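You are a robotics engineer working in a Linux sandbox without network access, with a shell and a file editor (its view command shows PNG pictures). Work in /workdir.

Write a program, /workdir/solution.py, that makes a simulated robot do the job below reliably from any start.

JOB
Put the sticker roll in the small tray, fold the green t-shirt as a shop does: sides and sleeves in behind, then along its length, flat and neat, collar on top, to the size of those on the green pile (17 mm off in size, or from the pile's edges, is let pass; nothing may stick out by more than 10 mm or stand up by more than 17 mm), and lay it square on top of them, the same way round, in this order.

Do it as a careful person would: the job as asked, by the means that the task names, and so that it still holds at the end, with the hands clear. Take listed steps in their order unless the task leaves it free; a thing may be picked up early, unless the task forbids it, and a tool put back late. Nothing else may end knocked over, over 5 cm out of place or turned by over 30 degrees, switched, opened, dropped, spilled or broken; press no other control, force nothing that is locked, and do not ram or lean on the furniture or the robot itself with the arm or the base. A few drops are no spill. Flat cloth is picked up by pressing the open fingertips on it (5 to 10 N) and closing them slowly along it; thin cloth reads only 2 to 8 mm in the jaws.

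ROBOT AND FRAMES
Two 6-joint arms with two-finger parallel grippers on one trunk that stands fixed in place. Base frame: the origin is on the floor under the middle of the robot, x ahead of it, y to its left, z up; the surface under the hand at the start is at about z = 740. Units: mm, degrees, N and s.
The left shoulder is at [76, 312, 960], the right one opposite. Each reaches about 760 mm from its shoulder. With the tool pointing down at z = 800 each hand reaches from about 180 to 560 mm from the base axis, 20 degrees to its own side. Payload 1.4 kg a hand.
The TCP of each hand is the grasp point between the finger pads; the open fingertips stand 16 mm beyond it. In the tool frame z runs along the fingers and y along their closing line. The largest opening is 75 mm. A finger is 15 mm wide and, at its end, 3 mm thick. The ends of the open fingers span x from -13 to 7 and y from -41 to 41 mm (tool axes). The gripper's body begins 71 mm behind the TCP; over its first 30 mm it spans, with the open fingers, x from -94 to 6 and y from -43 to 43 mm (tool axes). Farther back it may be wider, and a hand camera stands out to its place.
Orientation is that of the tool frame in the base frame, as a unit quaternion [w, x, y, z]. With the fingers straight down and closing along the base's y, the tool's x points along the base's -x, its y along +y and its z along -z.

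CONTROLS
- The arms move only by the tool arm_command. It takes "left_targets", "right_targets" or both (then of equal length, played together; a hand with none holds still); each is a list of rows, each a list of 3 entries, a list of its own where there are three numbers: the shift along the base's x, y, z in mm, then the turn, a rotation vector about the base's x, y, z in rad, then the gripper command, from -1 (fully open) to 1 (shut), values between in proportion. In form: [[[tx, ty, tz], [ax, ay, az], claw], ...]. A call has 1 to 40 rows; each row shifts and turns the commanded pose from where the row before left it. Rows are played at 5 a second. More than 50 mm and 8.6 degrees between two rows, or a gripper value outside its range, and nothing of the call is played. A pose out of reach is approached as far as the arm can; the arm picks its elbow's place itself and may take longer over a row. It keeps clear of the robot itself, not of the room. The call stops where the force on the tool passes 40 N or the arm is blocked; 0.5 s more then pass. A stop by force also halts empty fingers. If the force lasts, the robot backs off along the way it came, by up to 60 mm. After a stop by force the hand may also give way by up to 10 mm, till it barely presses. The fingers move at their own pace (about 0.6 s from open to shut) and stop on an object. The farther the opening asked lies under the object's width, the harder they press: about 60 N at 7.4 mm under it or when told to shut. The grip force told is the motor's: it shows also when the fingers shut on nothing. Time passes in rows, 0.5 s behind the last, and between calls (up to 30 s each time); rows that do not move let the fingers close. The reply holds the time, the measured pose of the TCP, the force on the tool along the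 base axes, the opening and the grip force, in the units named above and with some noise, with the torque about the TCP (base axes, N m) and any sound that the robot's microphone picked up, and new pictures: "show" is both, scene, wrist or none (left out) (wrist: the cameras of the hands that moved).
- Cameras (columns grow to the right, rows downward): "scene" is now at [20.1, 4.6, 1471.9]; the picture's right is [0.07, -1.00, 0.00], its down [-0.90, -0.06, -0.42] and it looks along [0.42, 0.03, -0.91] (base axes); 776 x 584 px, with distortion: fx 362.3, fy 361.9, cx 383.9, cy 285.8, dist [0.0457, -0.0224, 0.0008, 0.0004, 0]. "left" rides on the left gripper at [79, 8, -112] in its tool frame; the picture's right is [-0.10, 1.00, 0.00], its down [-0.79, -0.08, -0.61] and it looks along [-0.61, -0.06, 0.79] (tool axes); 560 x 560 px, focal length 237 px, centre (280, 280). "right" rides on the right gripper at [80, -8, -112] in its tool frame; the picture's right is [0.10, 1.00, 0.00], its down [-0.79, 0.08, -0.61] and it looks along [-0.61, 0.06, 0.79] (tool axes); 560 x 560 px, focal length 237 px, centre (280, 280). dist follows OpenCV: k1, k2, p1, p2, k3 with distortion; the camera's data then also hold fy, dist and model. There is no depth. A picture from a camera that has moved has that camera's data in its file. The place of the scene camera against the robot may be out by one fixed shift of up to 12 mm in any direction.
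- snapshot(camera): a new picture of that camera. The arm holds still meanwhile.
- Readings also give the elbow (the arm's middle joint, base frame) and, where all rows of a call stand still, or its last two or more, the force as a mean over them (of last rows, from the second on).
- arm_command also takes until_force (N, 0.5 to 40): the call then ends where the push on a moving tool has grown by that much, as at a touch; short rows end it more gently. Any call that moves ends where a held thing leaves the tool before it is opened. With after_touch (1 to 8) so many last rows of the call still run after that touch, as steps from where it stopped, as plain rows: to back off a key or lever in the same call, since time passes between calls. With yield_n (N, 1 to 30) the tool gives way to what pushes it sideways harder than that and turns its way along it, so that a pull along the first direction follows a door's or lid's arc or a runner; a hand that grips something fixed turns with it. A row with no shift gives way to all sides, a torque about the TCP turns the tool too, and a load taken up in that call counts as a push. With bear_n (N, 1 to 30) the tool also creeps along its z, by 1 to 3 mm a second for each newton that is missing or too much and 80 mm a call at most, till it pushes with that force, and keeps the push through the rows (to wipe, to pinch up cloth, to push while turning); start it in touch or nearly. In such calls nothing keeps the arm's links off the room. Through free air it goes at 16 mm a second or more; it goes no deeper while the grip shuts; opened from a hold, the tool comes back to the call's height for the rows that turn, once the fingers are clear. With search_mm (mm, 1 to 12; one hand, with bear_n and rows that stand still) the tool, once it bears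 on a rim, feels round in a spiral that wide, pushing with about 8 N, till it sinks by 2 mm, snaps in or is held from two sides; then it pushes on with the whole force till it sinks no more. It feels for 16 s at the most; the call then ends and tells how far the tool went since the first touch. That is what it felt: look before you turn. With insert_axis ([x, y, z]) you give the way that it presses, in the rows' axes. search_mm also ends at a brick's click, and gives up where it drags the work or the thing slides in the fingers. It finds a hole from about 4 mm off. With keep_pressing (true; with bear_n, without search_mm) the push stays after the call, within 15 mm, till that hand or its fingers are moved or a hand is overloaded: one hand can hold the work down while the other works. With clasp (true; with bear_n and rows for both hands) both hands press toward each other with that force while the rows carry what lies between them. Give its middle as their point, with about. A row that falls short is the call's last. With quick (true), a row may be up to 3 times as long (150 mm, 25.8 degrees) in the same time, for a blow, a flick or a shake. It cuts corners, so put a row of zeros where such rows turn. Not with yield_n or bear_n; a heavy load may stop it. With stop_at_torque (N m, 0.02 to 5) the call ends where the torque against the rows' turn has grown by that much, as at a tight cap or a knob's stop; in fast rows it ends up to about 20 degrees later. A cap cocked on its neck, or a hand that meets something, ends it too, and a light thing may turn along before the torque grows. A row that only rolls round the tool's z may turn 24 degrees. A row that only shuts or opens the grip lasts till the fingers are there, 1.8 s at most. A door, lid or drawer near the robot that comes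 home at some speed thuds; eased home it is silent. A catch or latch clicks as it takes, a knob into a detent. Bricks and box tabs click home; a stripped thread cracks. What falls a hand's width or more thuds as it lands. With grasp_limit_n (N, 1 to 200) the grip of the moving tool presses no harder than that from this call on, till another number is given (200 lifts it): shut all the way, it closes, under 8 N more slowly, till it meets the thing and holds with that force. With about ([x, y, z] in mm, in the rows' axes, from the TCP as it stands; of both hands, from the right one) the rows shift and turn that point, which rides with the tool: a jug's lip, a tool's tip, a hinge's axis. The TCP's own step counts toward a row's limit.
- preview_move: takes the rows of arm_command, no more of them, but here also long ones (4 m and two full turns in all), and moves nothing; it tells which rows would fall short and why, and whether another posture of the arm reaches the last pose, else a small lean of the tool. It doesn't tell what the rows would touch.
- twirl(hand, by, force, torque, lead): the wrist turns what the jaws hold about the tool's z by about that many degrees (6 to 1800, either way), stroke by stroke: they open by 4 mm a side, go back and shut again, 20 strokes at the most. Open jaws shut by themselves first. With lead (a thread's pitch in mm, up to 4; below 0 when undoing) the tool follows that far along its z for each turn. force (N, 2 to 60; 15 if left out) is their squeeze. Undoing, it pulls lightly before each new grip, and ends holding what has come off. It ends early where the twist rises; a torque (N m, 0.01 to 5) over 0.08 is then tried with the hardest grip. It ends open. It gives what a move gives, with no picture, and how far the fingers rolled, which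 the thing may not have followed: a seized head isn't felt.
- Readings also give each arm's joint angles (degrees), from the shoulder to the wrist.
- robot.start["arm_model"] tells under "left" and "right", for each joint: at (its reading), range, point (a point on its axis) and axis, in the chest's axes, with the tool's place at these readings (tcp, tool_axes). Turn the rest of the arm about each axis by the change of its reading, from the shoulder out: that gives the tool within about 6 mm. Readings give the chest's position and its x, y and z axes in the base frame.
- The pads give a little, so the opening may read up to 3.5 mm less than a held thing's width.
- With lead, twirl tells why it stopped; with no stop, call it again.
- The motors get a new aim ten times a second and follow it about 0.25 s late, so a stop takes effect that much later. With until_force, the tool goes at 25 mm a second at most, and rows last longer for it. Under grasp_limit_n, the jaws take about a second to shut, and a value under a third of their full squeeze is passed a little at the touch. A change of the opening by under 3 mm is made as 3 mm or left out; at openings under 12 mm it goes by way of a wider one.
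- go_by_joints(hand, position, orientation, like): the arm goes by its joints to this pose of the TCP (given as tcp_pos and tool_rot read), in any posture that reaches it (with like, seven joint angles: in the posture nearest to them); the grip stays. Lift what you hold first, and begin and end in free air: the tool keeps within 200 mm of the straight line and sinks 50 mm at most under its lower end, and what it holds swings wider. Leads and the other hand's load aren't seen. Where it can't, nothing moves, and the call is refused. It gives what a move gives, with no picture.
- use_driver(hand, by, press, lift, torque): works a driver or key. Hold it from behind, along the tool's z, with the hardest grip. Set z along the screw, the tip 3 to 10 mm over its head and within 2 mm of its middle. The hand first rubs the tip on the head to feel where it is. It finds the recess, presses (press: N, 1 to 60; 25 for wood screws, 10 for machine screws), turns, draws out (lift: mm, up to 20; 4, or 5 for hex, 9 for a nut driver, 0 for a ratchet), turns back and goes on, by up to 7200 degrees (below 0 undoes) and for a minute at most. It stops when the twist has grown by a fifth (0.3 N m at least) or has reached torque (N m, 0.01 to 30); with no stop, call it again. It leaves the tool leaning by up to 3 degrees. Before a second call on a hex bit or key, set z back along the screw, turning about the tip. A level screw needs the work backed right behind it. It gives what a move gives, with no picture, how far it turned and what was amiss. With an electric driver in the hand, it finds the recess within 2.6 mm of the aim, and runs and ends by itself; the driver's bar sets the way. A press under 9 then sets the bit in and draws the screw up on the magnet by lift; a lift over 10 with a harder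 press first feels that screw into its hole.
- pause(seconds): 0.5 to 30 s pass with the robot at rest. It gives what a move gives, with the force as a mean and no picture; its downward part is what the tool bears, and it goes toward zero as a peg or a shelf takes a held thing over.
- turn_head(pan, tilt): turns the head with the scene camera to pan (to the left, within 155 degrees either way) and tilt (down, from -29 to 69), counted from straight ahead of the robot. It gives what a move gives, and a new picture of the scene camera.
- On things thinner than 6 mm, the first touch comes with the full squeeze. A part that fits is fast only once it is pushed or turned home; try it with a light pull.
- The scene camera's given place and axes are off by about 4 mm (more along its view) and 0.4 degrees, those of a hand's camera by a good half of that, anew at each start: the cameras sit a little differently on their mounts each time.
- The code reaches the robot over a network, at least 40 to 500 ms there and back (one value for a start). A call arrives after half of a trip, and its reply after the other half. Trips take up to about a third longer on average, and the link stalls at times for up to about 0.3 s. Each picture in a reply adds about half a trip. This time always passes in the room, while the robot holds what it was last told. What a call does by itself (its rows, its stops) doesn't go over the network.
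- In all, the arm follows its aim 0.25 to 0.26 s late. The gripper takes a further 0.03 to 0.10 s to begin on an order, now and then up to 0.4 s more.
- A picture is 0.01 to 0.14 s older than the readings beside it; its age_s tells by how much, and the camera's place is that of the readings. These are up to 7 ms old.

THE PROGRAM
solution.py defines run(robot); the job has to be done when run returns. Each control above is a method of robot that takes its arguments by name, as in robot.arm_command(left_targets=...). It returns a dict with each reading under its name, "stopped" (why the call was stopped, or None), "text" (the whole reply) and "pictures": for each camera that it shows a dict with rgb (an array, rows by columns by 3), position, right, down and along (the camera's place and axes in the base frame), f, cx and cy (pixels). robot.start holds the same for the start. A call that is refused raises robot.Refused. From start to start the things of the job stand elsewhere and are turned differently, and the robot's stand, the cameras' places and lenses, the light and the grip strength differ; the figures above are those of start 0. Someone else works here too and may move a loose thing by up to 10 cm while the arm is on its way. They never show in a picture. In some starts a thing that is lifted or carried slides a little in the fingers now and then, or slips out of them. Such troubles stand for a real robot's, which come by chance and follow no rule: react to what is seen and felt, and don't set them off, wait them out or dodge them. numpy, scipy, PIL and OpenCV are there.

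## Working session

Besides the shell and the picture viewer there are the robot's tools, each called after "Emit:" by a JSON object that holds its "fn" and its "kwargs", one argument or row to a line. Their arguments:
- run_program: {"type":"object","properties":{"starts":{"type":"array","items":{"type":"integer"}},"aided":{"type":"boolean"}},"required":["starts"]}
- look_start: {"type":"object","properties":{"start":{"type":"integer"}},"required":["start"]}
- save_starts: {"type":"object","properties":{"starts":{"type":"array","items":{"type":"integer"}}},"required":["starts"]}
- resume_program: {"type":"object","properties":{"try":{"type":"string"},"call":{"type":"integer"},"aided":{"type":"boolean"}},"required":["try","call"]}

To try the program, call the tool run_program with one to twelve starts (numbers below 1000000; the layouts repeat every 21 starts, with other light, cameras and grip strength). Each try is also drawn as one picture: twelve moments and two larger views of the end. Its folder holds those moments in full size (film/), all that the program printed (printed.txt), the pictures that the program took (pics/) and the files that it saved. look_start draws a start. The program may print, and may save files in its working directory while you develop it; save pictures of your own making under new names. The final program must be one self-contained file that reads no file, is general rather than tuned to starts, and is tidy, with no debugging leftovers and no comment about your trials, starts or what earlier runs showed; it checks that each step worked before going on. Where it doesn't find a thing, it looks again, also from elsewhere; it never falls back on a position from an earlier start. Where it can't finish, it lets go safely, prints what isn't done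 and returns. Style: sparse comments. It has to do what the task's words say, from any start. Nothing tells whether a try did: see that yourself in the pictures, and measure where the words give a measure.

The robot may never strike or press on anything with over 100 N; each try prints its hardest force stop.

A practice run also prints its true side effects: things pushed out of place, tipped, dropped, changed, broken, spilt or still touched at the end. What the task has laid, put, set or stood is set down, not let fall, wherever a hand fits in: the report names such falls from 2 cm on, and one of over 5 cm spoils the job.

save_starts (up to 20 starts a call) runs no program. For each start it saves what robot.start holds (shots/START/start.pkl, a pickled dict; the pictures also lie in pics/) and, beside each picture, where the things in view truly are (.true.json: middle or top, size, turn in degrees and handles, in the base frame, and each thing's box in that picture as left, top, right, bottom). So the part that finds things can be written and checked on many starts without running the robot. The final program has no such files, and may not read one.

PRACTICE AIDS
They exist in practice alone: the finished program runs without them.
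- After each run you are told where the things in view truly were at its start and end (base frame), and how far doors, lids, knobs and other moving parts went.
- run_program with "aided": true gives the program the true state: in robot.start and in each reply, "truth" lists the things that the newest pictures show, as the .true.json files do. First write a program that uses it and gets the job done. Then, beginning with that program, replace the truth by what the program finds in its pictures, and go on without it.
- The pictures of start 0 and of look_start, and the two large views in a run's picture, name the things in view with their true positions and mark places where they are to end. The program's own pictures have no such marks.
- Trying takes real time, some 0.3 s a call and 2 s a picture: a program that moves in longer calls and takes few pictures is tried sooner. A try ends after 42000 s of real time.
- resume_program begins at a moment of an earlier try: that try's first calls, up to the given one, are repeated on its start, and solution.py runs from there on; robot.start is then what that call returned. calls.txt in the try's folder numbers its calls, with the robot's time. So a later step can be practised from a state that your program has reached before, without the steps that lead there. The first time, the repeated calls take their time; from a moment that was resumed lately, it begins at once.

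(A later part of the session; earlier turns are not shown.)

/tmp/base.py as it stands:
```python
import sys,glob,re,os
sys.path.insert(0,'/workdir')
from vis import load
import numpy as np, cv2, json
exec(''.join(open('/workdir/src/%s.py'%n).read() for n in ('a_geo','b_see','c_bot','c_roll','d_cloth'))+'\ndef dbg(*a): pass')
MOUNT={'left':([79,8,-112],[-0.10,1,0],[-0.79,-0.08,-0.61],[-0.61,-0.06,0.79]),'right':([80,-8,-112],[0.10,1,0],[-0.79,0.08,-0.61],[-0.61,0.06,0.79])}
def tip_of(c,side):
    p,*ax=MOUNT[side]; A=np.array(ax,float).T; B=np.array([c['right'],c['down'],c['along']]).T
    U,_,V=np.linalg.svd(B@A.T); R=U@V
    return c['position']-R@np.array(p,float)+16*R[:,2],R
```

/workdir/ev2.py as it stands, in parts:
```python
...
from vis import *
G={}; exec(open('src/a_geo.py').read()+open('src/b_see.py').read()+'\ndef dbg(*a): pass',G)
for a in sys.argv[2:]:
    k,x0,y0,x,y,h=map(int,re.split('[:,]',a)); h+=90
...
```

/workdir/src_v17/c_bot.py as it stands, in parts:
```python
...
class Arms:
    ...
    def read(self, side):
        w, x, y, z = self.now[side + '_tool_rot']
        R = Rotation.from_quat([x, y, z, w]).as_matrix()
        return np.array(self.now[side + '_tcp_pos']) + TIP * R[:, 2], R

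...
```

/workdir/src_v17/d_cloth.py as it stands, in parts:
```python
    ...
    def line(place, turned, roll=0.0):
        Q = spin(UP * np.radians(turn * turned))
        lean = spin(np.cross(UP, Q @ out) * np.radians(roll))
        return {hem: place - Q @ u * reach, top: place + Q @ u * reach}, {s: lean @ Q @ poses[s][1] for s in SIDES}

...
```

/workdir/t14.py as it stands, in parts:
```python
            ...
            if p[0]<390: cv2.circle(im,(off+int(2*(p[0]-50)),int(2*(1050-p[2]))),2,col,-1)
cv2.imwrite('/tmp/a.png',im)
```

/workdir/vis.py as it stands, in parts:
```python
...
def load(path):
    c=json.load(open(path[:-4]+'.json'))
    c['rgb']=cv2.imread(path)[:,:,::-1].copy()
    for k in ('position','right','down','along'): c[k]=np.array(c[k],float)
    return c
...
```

View /workdir/runs/064_start214/film.png

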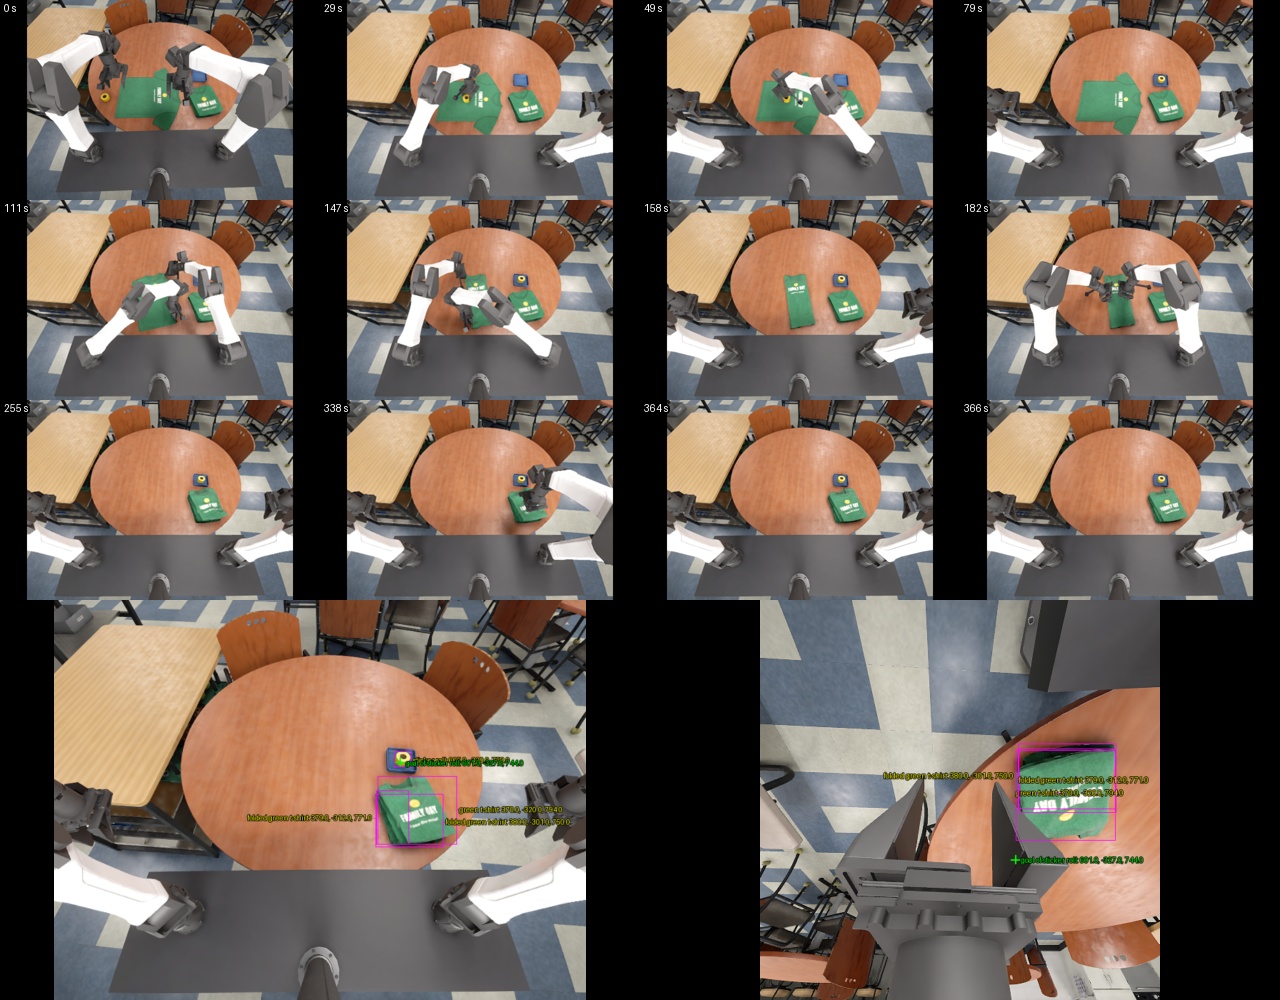

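```bash
cd /workdir; cat src/d_cloth.py src/e_run.py
```

```text
# ---------------------------------------------------------------- the side folds

# Where the sides are pinched at hem and shoulder: the first from the shirt's middle, the second from the first fold.
FIRST_FOLD, SECOND_FOLD = (94, 96), (176, 190)
# The hands' way down with each side: inward of the fold line, height, roll.
FIRST_DOWN = (288, 255, 0), (250, 191, 6), (205, 138, 12), (130, 72, 25), (62, 28, 25), (15, 13, 25)
SECOND_DOWN = (148, 130, 15), (88, 80, 15), (38, 39, 15), (7, 13, 15)
PINCH_FORCE, PINCH_OPENING = 10.0, 40


def raised(poses, height):
    return {s: (p + height * UP, R) for s, (p, R) in poses.items()}


def own_side(side, mm):
    return vec(0, mm * np.sign(SHOULDER[side][1]), 0)


def gather_up(arms, poses, opening, gather=np.zeros(3), press=True):
    """Sets the open fingertips down, closes them and lifts a little; the finger toward `gather` keeps its place."""
    sides = list(poses)
    arms.move(raised(poses, 12), level=True, opening=opening, step=20)
    dbg_pics(arms, TAG[0] + '_around', sides, 2)
    above = {s: arms.pose(s) for s in sides}
    bent = {s: give(s, *above[s], PINCH_FORCE + 1 if press else 3) for s in sides}
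    arms.nudge({s: at(poses[s][0], TABLE) - above[s][0] for s in sides}, [opening] * 2)
    arms.nudge({s: -bent[s] for s in sides}, [opening] * 3)
    for s in sides * press:
        arms.touched(s, TABLE + 1.5)
    options = dict(bear_n=PINCH_FORCE, insert_axis=[0, 0, -1]) if press else {}
    arms.nudge({s: gather * (opening / 2 - 2) + 0.01 * UP for s in sides}, [*np.linspace(opening, 12, 8)[1:], 0], **options)
    dbg('CLOSED', [(arms.pose(s)[0] - poses[s][0] - gather * (opening / 2 - 2)).round().tolist() for s in sides])
    if arms.now['stopped']:
        bent = {s: 0 * bent[s] for s in sides}
    arms.nudge({s: bent[s] + np.r_[8 * gather + 22 * UP, 0, 0, 0] for s in sides}, [0] * 4)
    dbg_pics(arms, TAG[0] + '_held', sides, 2)
    for s in sides * press:
        arms.recall(s)
    dbg('PINCH', TAG[0], [([s], arms.width(s)) for s in sides])


def pinch(arms, poses, shirt, opening, least, gather=np.zeros(3), looks=(50, 24)):
    """Takes the cloth with both hands, steering by their cameras; `least` is the thickness of front and back."""
    if np.linalg.norm(poses['left'][0] - poses['right'][0]) < 250:
        arms.travel({s: (p + own_side(s, 110) + 140 * UP, R) for s, (p, R) in poses.items()}, opening=opening)
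    arms.travel(raised(poses, looks[0] + 25), opening=opening)
    for height in looks:
        arms.move(raised(poses, height), step=25, rest=1, level=True, show='both')
        if vacated(arms.scene(), shirt.mask, shirt.z):
            raise Missed('the shirt has been moved')
        for s in SIDES:
            arms.locate(s, lambda *view: fit_outline(*view, shirt.field, shirt.z, shirt.z > CLOTH))
            if shirt.z > CLOTH:
                arms.locate(s, lambda *view: shirt.print.fit(*view, 2.5))
    for attempt in range(3):
        gather_up(arms, poses, opening, gather)
        poses = {s: (tip + 7 * gather, R) for s, (tip, R) in poses.items() if arms.width(s) < least}
        if not poses or attempt == 2:
            break
        opening = min(opening + 8, 74)
        arms.fingers(list(poses), [opening])
    check_hold(arms, Missed)


def check_hold(arms, failure=Failed):
    for s in SIDES:
        if arms.width(s) < 1:
            raise failure(f'the {s} hand does not hold the cloth')


def fold_side(arms, shirt, sign, t_hem, t_top, goal=None):
    """Lifts the fold line till the side hangs free and lays it down with the side underneath.
    With a goal (the line's end at the hem, and its heading) the whole shirt is lifted and laid there."""
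    hem, top = SIDES[::-sign]
    places = {hem: shirt.point(24, t_hem), top: shirt.point(shirt.top_at(t_top) - 17, t_top)}
    u = unit(places[top] - places[hem])
    out = np.cross(UP, u) * sign
    poses = arms.fit(places, {hem: tool(heading(-u), -12), top: tool(heading(-u), 15 if goal else 25)}, level=True, spare=12)
    dbg('fold', sign, {s: p.round() for s, p in places.items()}, dbg_lean(poses))
    pinch(arms, poses, shirt, PINCH_OPENING, 2.0 if goal else 2.7, -out)
    middle = (places[hem] + places[top]) / 2
    reach = np.linalg.norm(places[top] - middle) + 4
    shift, turn = (goal[0] + way(goal[1]) * (reach + 24) - middle, wrap(goal[1] - heading(u))) if goal else (np.zeros(3), 0)

    def centre(inward, height, share=1.0):
        outward = spin(UP * np.radians(turn * share)) @ out
        return at(middle + shift * share - outward * (inward + PINCH_OPENING / 2 - 17), TABLE + height)

    def line(place, turned, roll=0.0):
        Q = spin(UP * np.radians(turn * turned))
        lean = spin(np.cross(UP, Q @ out) * np.radians(roll))
        return {hem: place - Q @ u * reach, top: place + Q @ u * reach}, {s: lean @ Q @ poses[s][1] for s in SIDES}

    if goal:
        a, b = centre(200, 345, 0), centre(295, 345)
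        up = [line(centre(inward, height, 0), 0) for inward, height in ((70, 90), (115, 140), (160, 200))]
        arms.carry(up + [line(a + (b - a) * f, f) for f in (0, 0.25, 0.5, 0.75, 1)], step=32, rest=2)
    else:
        up = [line(centre(inward, height), 1) for inward, height in ((65, 75), (105, 120), (150, 167), (190, 175))]
        arms.carry(up, step=25, rest=3)
    dbg_pics(arms, TAG[0] + '_top', level=2)
    check_hold(arms)
    down = [line(centre(inward, height), 1, roll) for inward, height, roll in (FIRST_DOWN if goal else SECOND_DOWN)]
    arms.carry(down, step=20)
    dbg_flap(arms, centre(0, 0), unit(centre(100, 0) - centre(0, 0)), sign)
    dbg_pics(arms, TAG[0] + '_down', SIDES, 2)
    arms.fingers(SIDES, [30] * 2)
    arms.move({s: (tip + 50 * unit(UP - R[:, 2]), R) for s in SIDES for tip, R in [arms.pose(s)]}, step=25)


def see_shirt(arms, along=None, z=CLOTH):
    def find(cam):
        layout = Layout(cam, z)
        return Shirt(layout, layout.nearest(vec(450, 50)), along)

    return arms.look(find)


def check_width(shirt, low, high):
    for s in (30, 120, 210):
        if not low < shirt.edge_at(s, 1) - shirt.edge_at(s, -1) < high or shirt.length < 390:
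            raise Failed('a side of the shirt did not go under as it should')


def fold_first_side(arms):
    """Folds one side under and lays the shirt with its collar away from the robot; gives the shirt as it lay open."""
    TAG[0] = 'a'
    shirt = see_shirt(arms)
    hem = vec(232, -35, CLOTH)
    while hem[0] < 300 and sample(shirt.table, hem[None] + (11, 95, 0))[0] > -32:
        hem += (3, -4, 0)
    fold_side(arms, shirt, -1, -FIRST_FOLD[0], -FIRST_FOLD[1], (hem - 97 * way(98), 8))
    return shirt


def fold_second_side(arms):
    TAG[0] = 'b'
    shirt = see_shirt(arms, way(8))
    dbg_strip(arms, shirt, 'one')
    check_width(shirt, 205, 295)
    fold_side(arms, shirt, 1, shirt.edge_at(40, -1) + SECOND_FOLD[0], shirt.edge_at(370, -1) + SECOND_FOLD[1])


# ---------------------------------------------------------------- the pile

# The last fold: its distance from the collar, the cloth within the jaws, half the hands' distance, their line's skew.
LAST_FOLD, TUFT, APART, SKEW = 237, 77, 46, 6.5
# The fingertips' ways against a side of the laid shirt: gap to the pile's side, height over its top.
PUSH = (26, -12), (-4, -12), (26, -12)
TUCK = (26, -12), (6, -10), (-4, 7), (-16, 8), (26, 8)


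def see_pile(arms, near, z=PILE_TOP - 4):
    pile = arms.look(lambda cam: Stack(cam, near, z))
    keep_off(arms, pile)
    return pile


def push_pile(arms, pile, shift):
    """Slides the pile sideways with two fingertips at its lowest shirt."""
    across = pile.v * np.sign(shift @ pile.v)
    along = unit(shift)
    R = tool(heading(across), -14)
    touch = at(pile.middle - along * (PILE_WIDTH / 2 + 5) / (along @ across), TABLE + 8)
    start = touch - 28 * across
    del arms.blocks['pile']
    arms.travel({'right': (start + 140 * UP, R)}, opening=75, rest=1, show='both')
    if vacated(arms.scene(), pile.mask, pile.middle[2]):
        raise Missed('the pile has been moved')
    if pile.middle[2] < PILE_TOP:
        arms.locate('right', lambda *view: pile.print.fit(*view, 2.5))
    arms.trace('right', [start + 40 * UP, start], R, step=25, level=True)
    arms.trace('right', [touch, touch + shift / 2, touch + shift], R, step=12, level=True)
    dbg_pics(arms, 'push%d' % (across[1] > 0), ['right'])
    arms.trace('right', [start + shift, start + shift + 140 * UP], R, step=30)


def pile_shift(pile, strip):
    """The push that brings the pile within easy reach of the left hand and leaves it clear of the shirt."""
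    along = way(heading(pile.v) + np.clip(wrap(heading(vec(400, -255, 0) - pile.middle) - heading(pile.v)), -16, 16))
    for far in range(0, 400, 5):
        middle = pile.middle + far * along
        corners = [middle + pile.v * PILE_WIDTH / 2 + pile.u * k * PILE_LENGTH / 2 for k in (-1, 1)]
        gap = min(-strip.half - strip.local(corner)[1] for corner in corners)
        if gap < 40 or np.linalg.norm((middle + 122 * pile.u + 48 * pile.v - SHOULDER['left'])[:2]) < 690:
            break
    return far * along


class Hold:
    """Both hands' hold on the strip, from its two sides, along the line of the last fold."""

    def __init__(self, arms, strip):
        s = strip.length - LAST_FOLD
        edges = strip.edge_at(s, 1), strip.edge_at(s, -1)
        self.arms, self.v = arms, way(heading(strip.v) - SKEW)
        self.middle, self.half = strip.point(s, np.mean(edges), TABLE), (edges[0] - edges[1]) / 2
        self.outward = {'left': self.v, 'right': -self.v}
        self.taken = self.grips(APART, 3)
        # Under wide shoulders the sleeves reach less far in, so more cloth has to be gathered to catch them.
        shoulders = np.mean([strip.edge_at(k, 1) - strip.edge_at(k, -1) for k in (300, 380)])
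        self.more = np.clip(shoulders - 173, 0, 4)

    def grips(self, apart, height):
        tips = {s: self.middle + self.outward[s] * apart + height * UP for s in SIDES}
        wanted = {s: tool(heading(self.outward[s]), lean) for s, lean in zip(SIDES, (44, 22))}
        return self.arms.fit(tips, wanted, level=True, firm=vec(5, 1, 5))

    def turn_to(self, pile):
        return wrap(heading(pile.v) - heading(self.v))

    def end_on(self, pile):
        """Where the fingertips are when the shirt lies on the pile."""
        return at(pile.middle - pile.u * (118 - TUFT - self.more), PILE_TOP + 18)

    def station(self, centre, turn=0.0, roll=0.0):
        Q = spin(UP * np.radians(turn)) @ spin(-self.v * np.radians(roll))
        return {s: centre + Q @ self.outward[s] * APART for s in SIDES}, {s: Q @ self.taken[s][1] for s in SIDES}

    def take(self, strip):
        """Pinches up a ridge, then twice grips it afresh at its foot, to catch all the layers and the sleeves."""
        arms, rim = self.arms, self.half - 26
        pinch(arms, self.grips(rim, 3), strip, 60, 2.5, looks=(90, 45))
        TAG[0] = 'd'
        for apart, opening in ((rim, 72), (APART, 52 + 2 * self.more)):
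            arms.move(self.grips(apart, 34), step=15, rest=1, level=True)
            arms.fingers(SIDES, [opening])
            gather_up(arms, self.grips(APART, 3), opening, press=False)
            check_hold(arms)
        self.taken = {s: arms.pose(s) for s in SIDES}

    def release(self, pile):
        """Opens with the lower fingers kept off the pile, and draws them out sideways."""
        arms, away = self.arms, {'left': pile.v, 'right': -pile.v}
        arms.fingers(SIDES, [28] * 2)
        arms.nudge({s: 9 * y * np.sign(y[2]) + 6 * UP for s in SIDES for y in [arms.pose(s)[1][:, 1]]}, [46] * 2)
        dbg_packet(arms, pile, 'open')
        now = {s: arms.pose(s) for s in SIDES}
        arms.carry([({s: now[s][0] + out * away[s] + up * UP for s in SIDES}, {s: now[s][1] for s in SIDES})
                    for out, up in ((36, 2), (72, 4), (87, 70))], step=20)


def sight_pile(arms, hold, pile):
    """Calibrates the empty hands on the pile's print, in the posture in which they will lay the shirt."""
    high, low = (hold.station(hold.end_on(pile) + height * UP, hold.turn_to(pile), roll)
                 for height, roll in ((110, 18), (45, 35)))
    arms.travel({s: (high[0][s] + own_side(s, 60) + 10 * UP, high[1][s]) for s in SIDES}, opening=70)
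    for station in high, low:
        arms.carry([station], rest=1, show='both')
        if not vacated(arms.scene(), pile.mask, pile.middle[2]):
            for s in SIDES:
                arms.locate(s, lambda *view: pile.print.fit(*view, 1.5))
    arms.carry([high])
    arms.move({s: (high[0][s] + own_side(s, 90) + 10 * UP, arms.pose(s)[1]) for s in SIDES})


def lay_on_pile(arms, hold, pile, shirt):
    """Lifts the strip by its middle and lays both halves on the pile, the collar's on top, again till it lies square."""
    hang = LAST_FOLD - TUFT - hold.more - 4
    high = at(hold.middle, PILE_TOP + hang + 12)
    arms.carry([hold.station(p) for p in (hold.middle + 60 * UP, hold.middle + 140 * UP, high)], step=24, show='scene')
    dbg_truth(arms, 'hang')
    dbg_pics(arms, 'd_hang', ['scene'])
    check_hold(arms)
    if vacated(arms.scene(), pile.mask, pile.middle[2]):
        dbg('VACATED')
        pile = Stack(arms.scene(), pile.middle)
        keep_off(arms, pile)
    far, turn = at(pile.middle + 124 * pile.u, high[2]), hold.turn_to(pile)
    across = [hold.station(high + (far - high) * f, turn * f, 32 * f) for f in (0.25, 0.5, 0.75, 1)]
    arms.carry(across, step=22, turn=6, rest=3)
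    touch, swing, forward = far - 24 * UP, 0.0, 0.0

    def lay(f, higher=0.0):
        tips, wanted = hold.station(touch + (hold.end_on(pile) - touch) * f + forward * pile.u + higher * UP, turn, 32 + 13 * f)
        Q, pivot = spin(UP * swing), pile.middle - 130 * pile.u
        return {s: pivot + Q @ (p - pivot) for s, p in tips.items()}, {s: Q @ R for s, R in wanted.items()}

    for attempt, slack in enumerate((5, 7, 9, 100)):
        arms.carry([lay(f) for f in (0, 0.15, 0.3, 0.5, 0.7, 0.85, 1)], step=20, show='scene')
        dbg_packet(arms, pile, 'down')
        dbg_pics(arms, 'd_down%d' % attempt, ['scene'])
        cam = arms.scene()
        right, left = sides_on(cam, pile)
        ahead, aside = collar_on(cam, pile, shirt) - PILE_LENGTH / 2 - 1, (right + left) / 2 + 3
        dbg('LAY', round(ahead), round(aside), 'W%d' % round(left - right))
        if abs(aside) < max(slack, min((left - right - 170) / 2, 10)) and -slack < ahead < 20 + slack:
            break
        check_hold(arms)
        arms.carry([lay(f) for f in (0.85, 0.7, 0.5, 0.3, 0.15, 0)] + [lay(0, 30)], step=24)
        swing -= 0.8 * aside / 220
        forward += 6 - ahead
        arms.carry([lay(0, 30)], step=15, rest=2)
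    if ahead > 3:
        forward -= ahead
        arms.carry([lay(1)], step=10)
    hold.release(pile)
    return pile


def see_strip(arms):
    strip = see_shirt(arms, way(8), CLOTH + 5)
    check_width(strip, 135, 225)
    return strip


def fetch_pile(arms, near):
    """Slides the pile to where both hands reach it; gives its new place and how far it went."""
    TAG[0] = 'p'
    strip, pile = see_strip(arms), see_pile(arms, near)
    shift = pile_shift(pile, strip)
    if np.linalg.norm(shift) <= 12:
        return pile.middle, np.zeros(3)
    push_pile(arms, pile, shift)
    place = see_pile(arms, pile.middle + shift).middle
    dbg('PUSH', shift.round(), (place - pile.middle).round())
    if np.linalg.norm(place - pile.middle - shift) > 60:
        raise Failed('the pile did not slide as it should')
    return place, place - pile.middle


def fold_onto_pile(arms, near, shirt):
    TAG[0] = 'c'
    strip, pile = see_strip(arms), see_pile(arms, near)
    dbg_strip(arms, strip, 'strip')
    dbg('FRAME', *pile.middle[:2], heading(pile.u))
    hold = Hold(arms, strip)
    sight_pile(arms, hold, pile)
    hold.take(strip)
    return lay_on_pile(arms, hold, pile, shirt)


def pat_down(arms, pile, rows, places):
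    R = tool(heading(-pile.v))
    spots = [at(pile.middle + s * pile.u + t * pile.v, PILE_TOP) for t in rows for s in places]
    arms.park(['left'])
    arms.travel({'right': (spots[0] + 110 * UP, R)}, opening=60)
    for spot in spots:
        arms.trace('right', [spot + 45 * UP, spot + 6 * UP], R, step=25, level=True)
        bent = give('right', *arms.pose('right'), 8)
        arms.nudge({'right': -bent}, [60] * 3)
        arms.nudge({'right': bent + np.r_[42 * UP, 0, 0, 0]}, [60] * 3)
    arms.trace('right', [spots[-1] + 110 * UP], R)


def square_up(arms, pile, stroke, places):
    """Pushes the shirt's sides flush with those of the pile."""
    for sign, deeper in ((-1, 5), (1, 0)):
        R = tool(heading(-sign * pile.v), 8)

        def beside(s, gap, height):
            return at(pile.middle + s * pile.u + sign * (PILE_WIDTH / 2 + 7 + gap - deeper) * pile.v, PILE_TOP + height)

        arms.travel({'right': (beside(places[0], 42, 100), R)}, opening=24)
        arms.trace('right', [beside(places[0], 42, 25), beside(places[0], 42, -12)], R, step=25, level=True)
        for s in places:
            arms.trace('right', [beside(s, *point) for point in stroke], R, step=10, level=True)
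        arms.trace('right', [beside(places[-1], 32, 100)], R, step=25)


def overhang(cam, pile):
    """How far the shirt reaches beyond the pile's edges: at the fold, the collar, the right and the left."""
    s, t = pile.local(outline(Stack(cam, pile.middle, PILE_TOP + 12).mask))
    reach = vec(-s.min(), s.max(), -t.min(), max(t.max(), hem_on(cam, pile)))
    # The outline takes in some of the rounded edges that face the camera.
    rounding = vec(10, -6, 5, 0)
    return reach - vec(PILE_LENGTH, PILE_LENGTH, PILE_WIDTH, PILE_WIDTH) / 2 - rounding


def neaten(arms, pile):
    """Flattens and squares the shirt; gives the most by which its size or an edge then differs from the pile's."""
    dbg_end(arms, 'e')
    arms.park()
    pat_down(arms, pile, (70, -70), (-65, -35, 45))
    dbg_end(arms, 'f')
    for stroke, pushes, pats in (PUSH, (-85, 26, 70), (-65, 45)), (TUCK, (26, 70), (45,)):
        square_up(arms, pile, stroke, pushes)
        pat_down(arms, pile, (25, -25), pats)
        dbg_end(arms, 's')
        beyond = arms.look(lambda cam: overhang(cam, pile))
        dbg('SQUARE', beyond.round())
        if beyond[2:].sum() < TOLERANCE - 2 and beyond[2:].max() < TOLERANCE - 4:
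            break
    return np.abs(np.r_[beyond, beyond[::2] + beyond[1::2]]).max()


def push_back(arms, near, home):
    """Slides the pile, with the shirt on it, back to where it stood."""
    for attempt in range(4):
        pile = see_pile(arms, near, PILE_TOP + 12)
        s, t = pile.local(home)
        dbg('BACK', round(s), round(t), round(heading(pile.u)), round(pile.width), round(pile.length))
        if abs(t) < 18 or attempt == 3:
            break
        shift = t * pile.v + np.clip(s, -abs(t) / 2, abs(t) / 2) * pile.u
        push_pile(arms, pile, shift)
        near = pile.middle + shift
        TAG[0] = 'g'
    if np.hypot(s, t) > 45:
        raise Failed('the pile is not back in its place')


# ---------------------------------------------------------------- the job

def persist(step, arms, *args):
    for _ in range(3):
        try:
            return step(arms, *args)
        except Missed as e:
            print(f'Trying again: {e}.')
            arms.set_down()
    return step(arms, *args)


def check_roll(arms, tray):
    def find(cam):
        seen = find_tray(cam, tray)
        if not in_tray(find_roll(cam, tray), tray if seen is None else seen):
            raise Failed('the roll does not show in the tray')

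    arms.look(find)


def run(robot):
    dbg_setup(robot)
    arms = Arms(robot)
    to_do = ['putting the roll in the tray', 'folding the sides in', 'folding the shirt onto the pile', 'smoothing it',
             'leaving the pile in its place', 'the last check']
    try:
        scene = stow_roll(arms)
        to_do.pop(0)
        shirt = persist(fold_first_side, arms)
        persist(fold_second_side, arms)
        to_do.pop(0)
        near, pushed = persist(fetch_pile, arms, scene.pile.middle)
        pile = persist(fold_onto_pile, arms, near, shirt)
        to_do.pop(0)
        off = neaten(arms, pile)
        to_do.pop(0)
        persist(push_back, arms, pile.middle, pile.middle - pushed)
        dbg_end(arms, 'h')
        to_do.pop(0)
        check_roll(arms, scene.tray)
        if off <= TOLERANCE:
            print('Done.')
        else:
            print(f'Not done in full: the shirt lies on the pile, but seems {off:.0f} mm off its size or edges.')
    except Exception as e:
        print(f'Stopped: {e}. Not done: {", ".join(to_do)}.')
        try:
            arms.set_down()
        except (Failed, robot.Refused) as trouble:
            print(f'Could not draw the hands back: {trouble}.')
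```

```bash
cd /workdir; cat > /tmp/top.py <<'EOF'
import sys,glob,re
sys.path.insert(0,'/workdir')
from vis import *
import cv2
G={}; exec(open('/workdir/src/a_geo.py').read()+open('/workdir/src/b_see.py').read()+'\ndef dbg(*a): pass',G)
ims=[]
for a in sys.argv[2:]:
    k,x0,y0,x,y,h=map(int,re.split('[:,]',a)); h+=90
    F=sorted(glob.glob('/workdir/runs/%s_start%d/pics/*_scene.png'%(sys.argv[1],k)))
    off=G['Stack'](load(F[2]),np.array([x0,y0,0.])).middle[:2]-(x0,y0)
    mid=np.r_[np.array([x,y])+off,794.]; u,v=G['way'](h),G['way'](h+90)
    cam=load(F[-1]); K=2
    s,t=np.mgrid[150:-150:-1/K,150:-150:-1/K]
    uv=G['project'](cam,mid+s[...,None]*u+t[...,None]*v).astype(np.float32)
    im=np.ascontiguousarray(cv2.remap(np.ascontiguousarray(cam['rgb']),uv[...,0],uv[...,1],cv2.INTER_CUBIC)[...,::-1])
    cv2.rectangle(im,(int(55.5*K),int(35.5*K)),(int(244.5*K),int(264.5*K)),(0,0,255),1)
    for i in range(0,300,10): cv2.line(im,(i*K,300*K-1),(i*K,300*K-8),(255,255,255),1)
    cv2.putText(im,str(k),(5,20),0,0.7,(255,255,255),2)
    ims.append(im)
while len(ims)%3: ims.append(0*ims[0])
cv2.imwrite('/tmp/a.png',np.vstack([np.hstack(ims[i:i+3]) for i in range(0,len(ims),3)]))
EOF
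python3 /tmp/top.py 064 214:386,-316,379,-312,-79 215:443,-347,432,-351,-85 216:451,-349,444,-353,-86 219:437,-443,444,-437,-78 221:423,-410,411,-408,-96 222:448,-333,448,-329,-85
```

```text
(no output)
```

View /tmp/a.png

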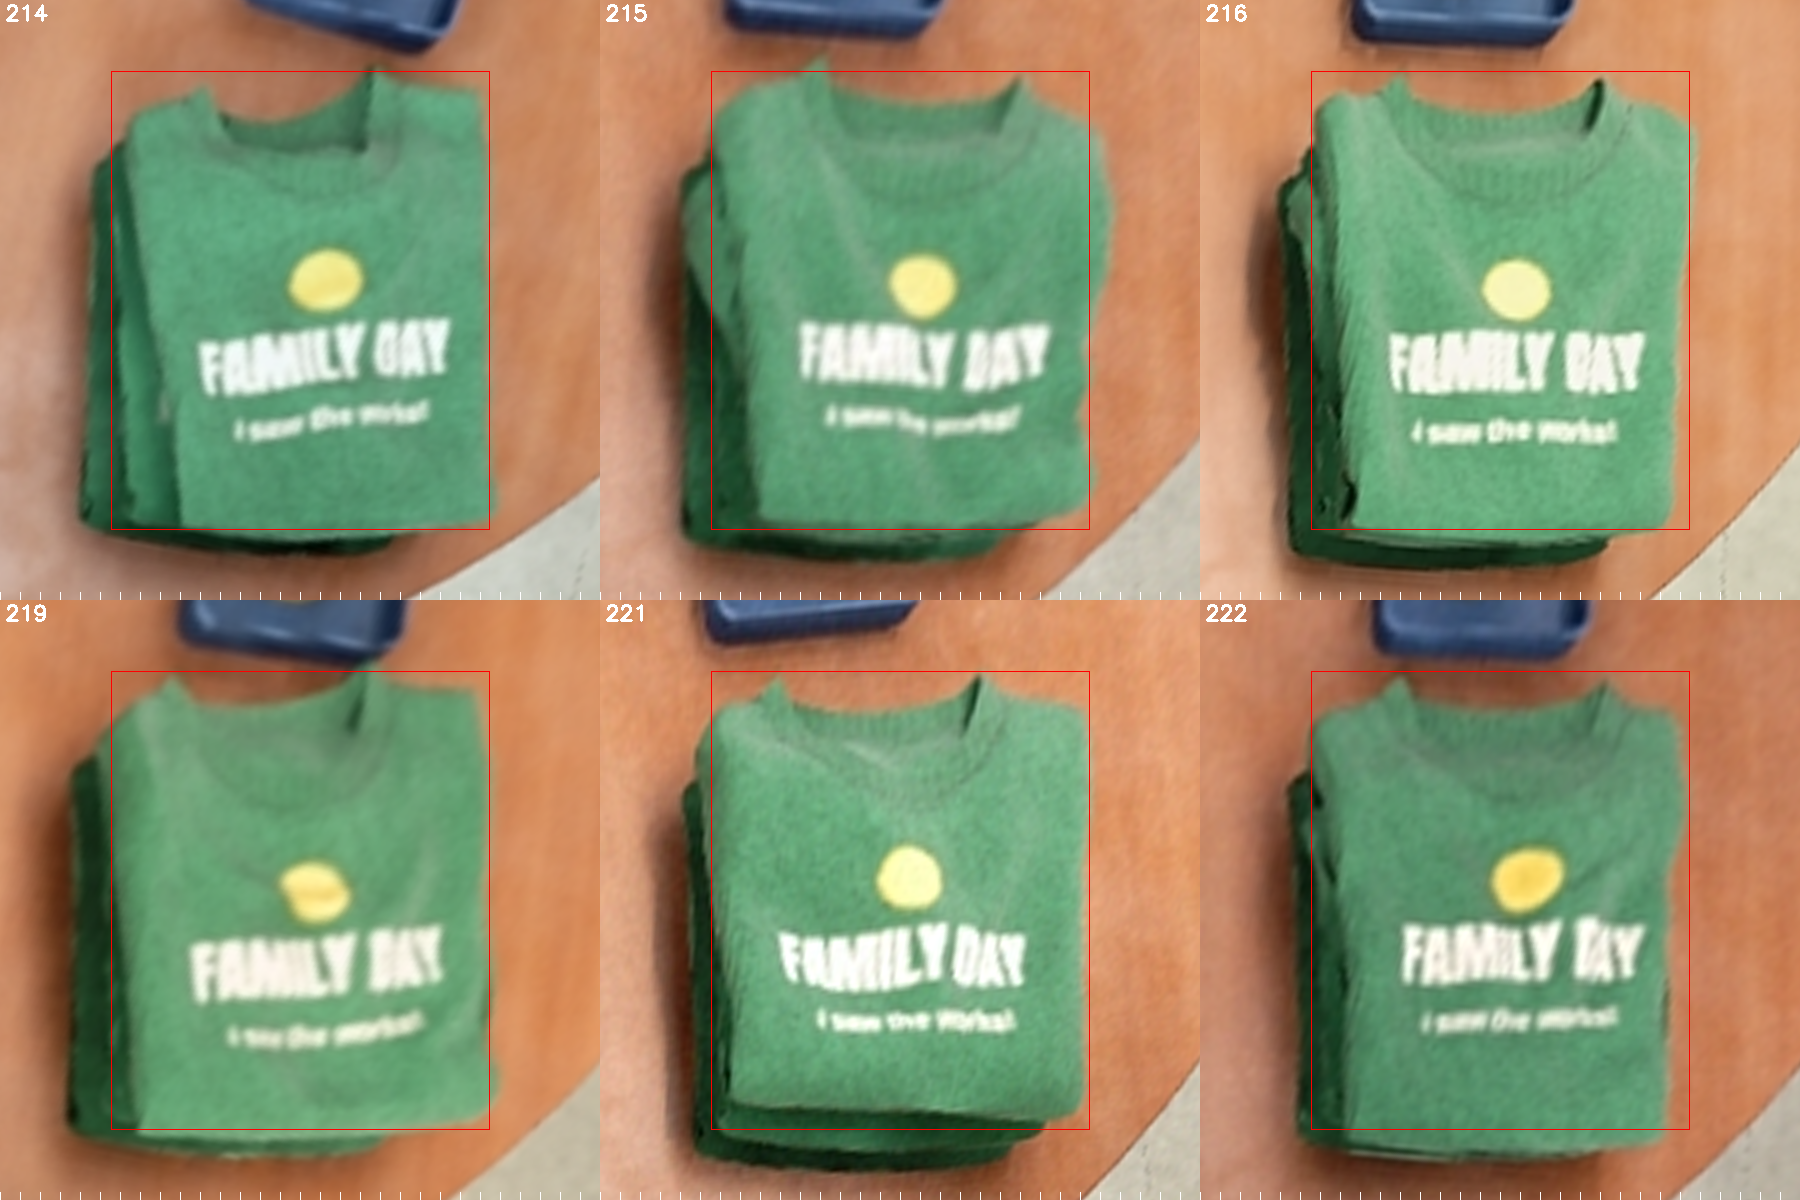

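```bash
cd /workdir; for d in runs/064_start*; do echo $d $(stat -c %y $d/solution.py | cut -c12-19) $(stat -c %y $d/pics/000_scene.png | cut -c12-19) $(stat -c %y $d/film.png | cut -c12-19); done; ls -d runs/05[0-9]_* runs/06[01]_* | cut -c6-8 | uniq -c | tr '\n' ' '; python3 /tmp/stages.py 064:221 063:202 062:192 064:214 064:219 064:220 2>&1 | tail -8
```

```text
runs/064_start211 16:41:52 00:00:00 00:00:00
runs/064_start212 16:41:51 00:00:00 00:00:00
runs/064_start213 16:41:30 00:00:00 00:00:00
runs/064_start214 16:41:32 00:00:00 00:00:00
runs/064_start215 16:41:49 00:00:00 00:00:00
runs/064_start216 16:41:31 00:00:00 00:00:00
runs/064_start217 16:41:54 00:00:00 00:00:00
runs/064_start218 16:41:30 00:00:00 00:00:00
runs/064_start219 16:41:31 00:00:00 00:00:00
runs/064_start220 16:41:52 00:00:00 00:00:00
runs/064_start221 16:41:29 00:00:00 00:00:00
runs/064_start222 16:41:54 00:00:00 00:00:00
      1 050       1 051       1 052      12 053      12 054      12 055      12 056      12 057      12 058       1 059       1 060       1 061 221 [175, 174, 175, 173, 179] 442 pile [ 435. -264.  778.] -2 strip 9 [array([-96.,  95.])]
202 [176, 176, 176, 176, 185] 435 pile [ 431. -251.  778.] 7 strip 10 [array([-101.,  100.])]
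192 [179, 174, 174, 174, 183] 434 pile [ 414. -258.  778.] 5 strip 8 [array([-93., 101.])]
214 [159, 157, 160, 161, 169] 431 pile [ 388. -313.  778.] 13 strip 8 [array([-98.,  84.])]
219 [176, 171, 171, 173, 176] 441 pile [ 421. -277.  778.] 10 strip 10 [array([-93.,  93.])]
220 [174, 165, 162, 162, 180] 442 pile [ 437. -257.  778.] 9 strip 5 [array([-95., 100.])]
```

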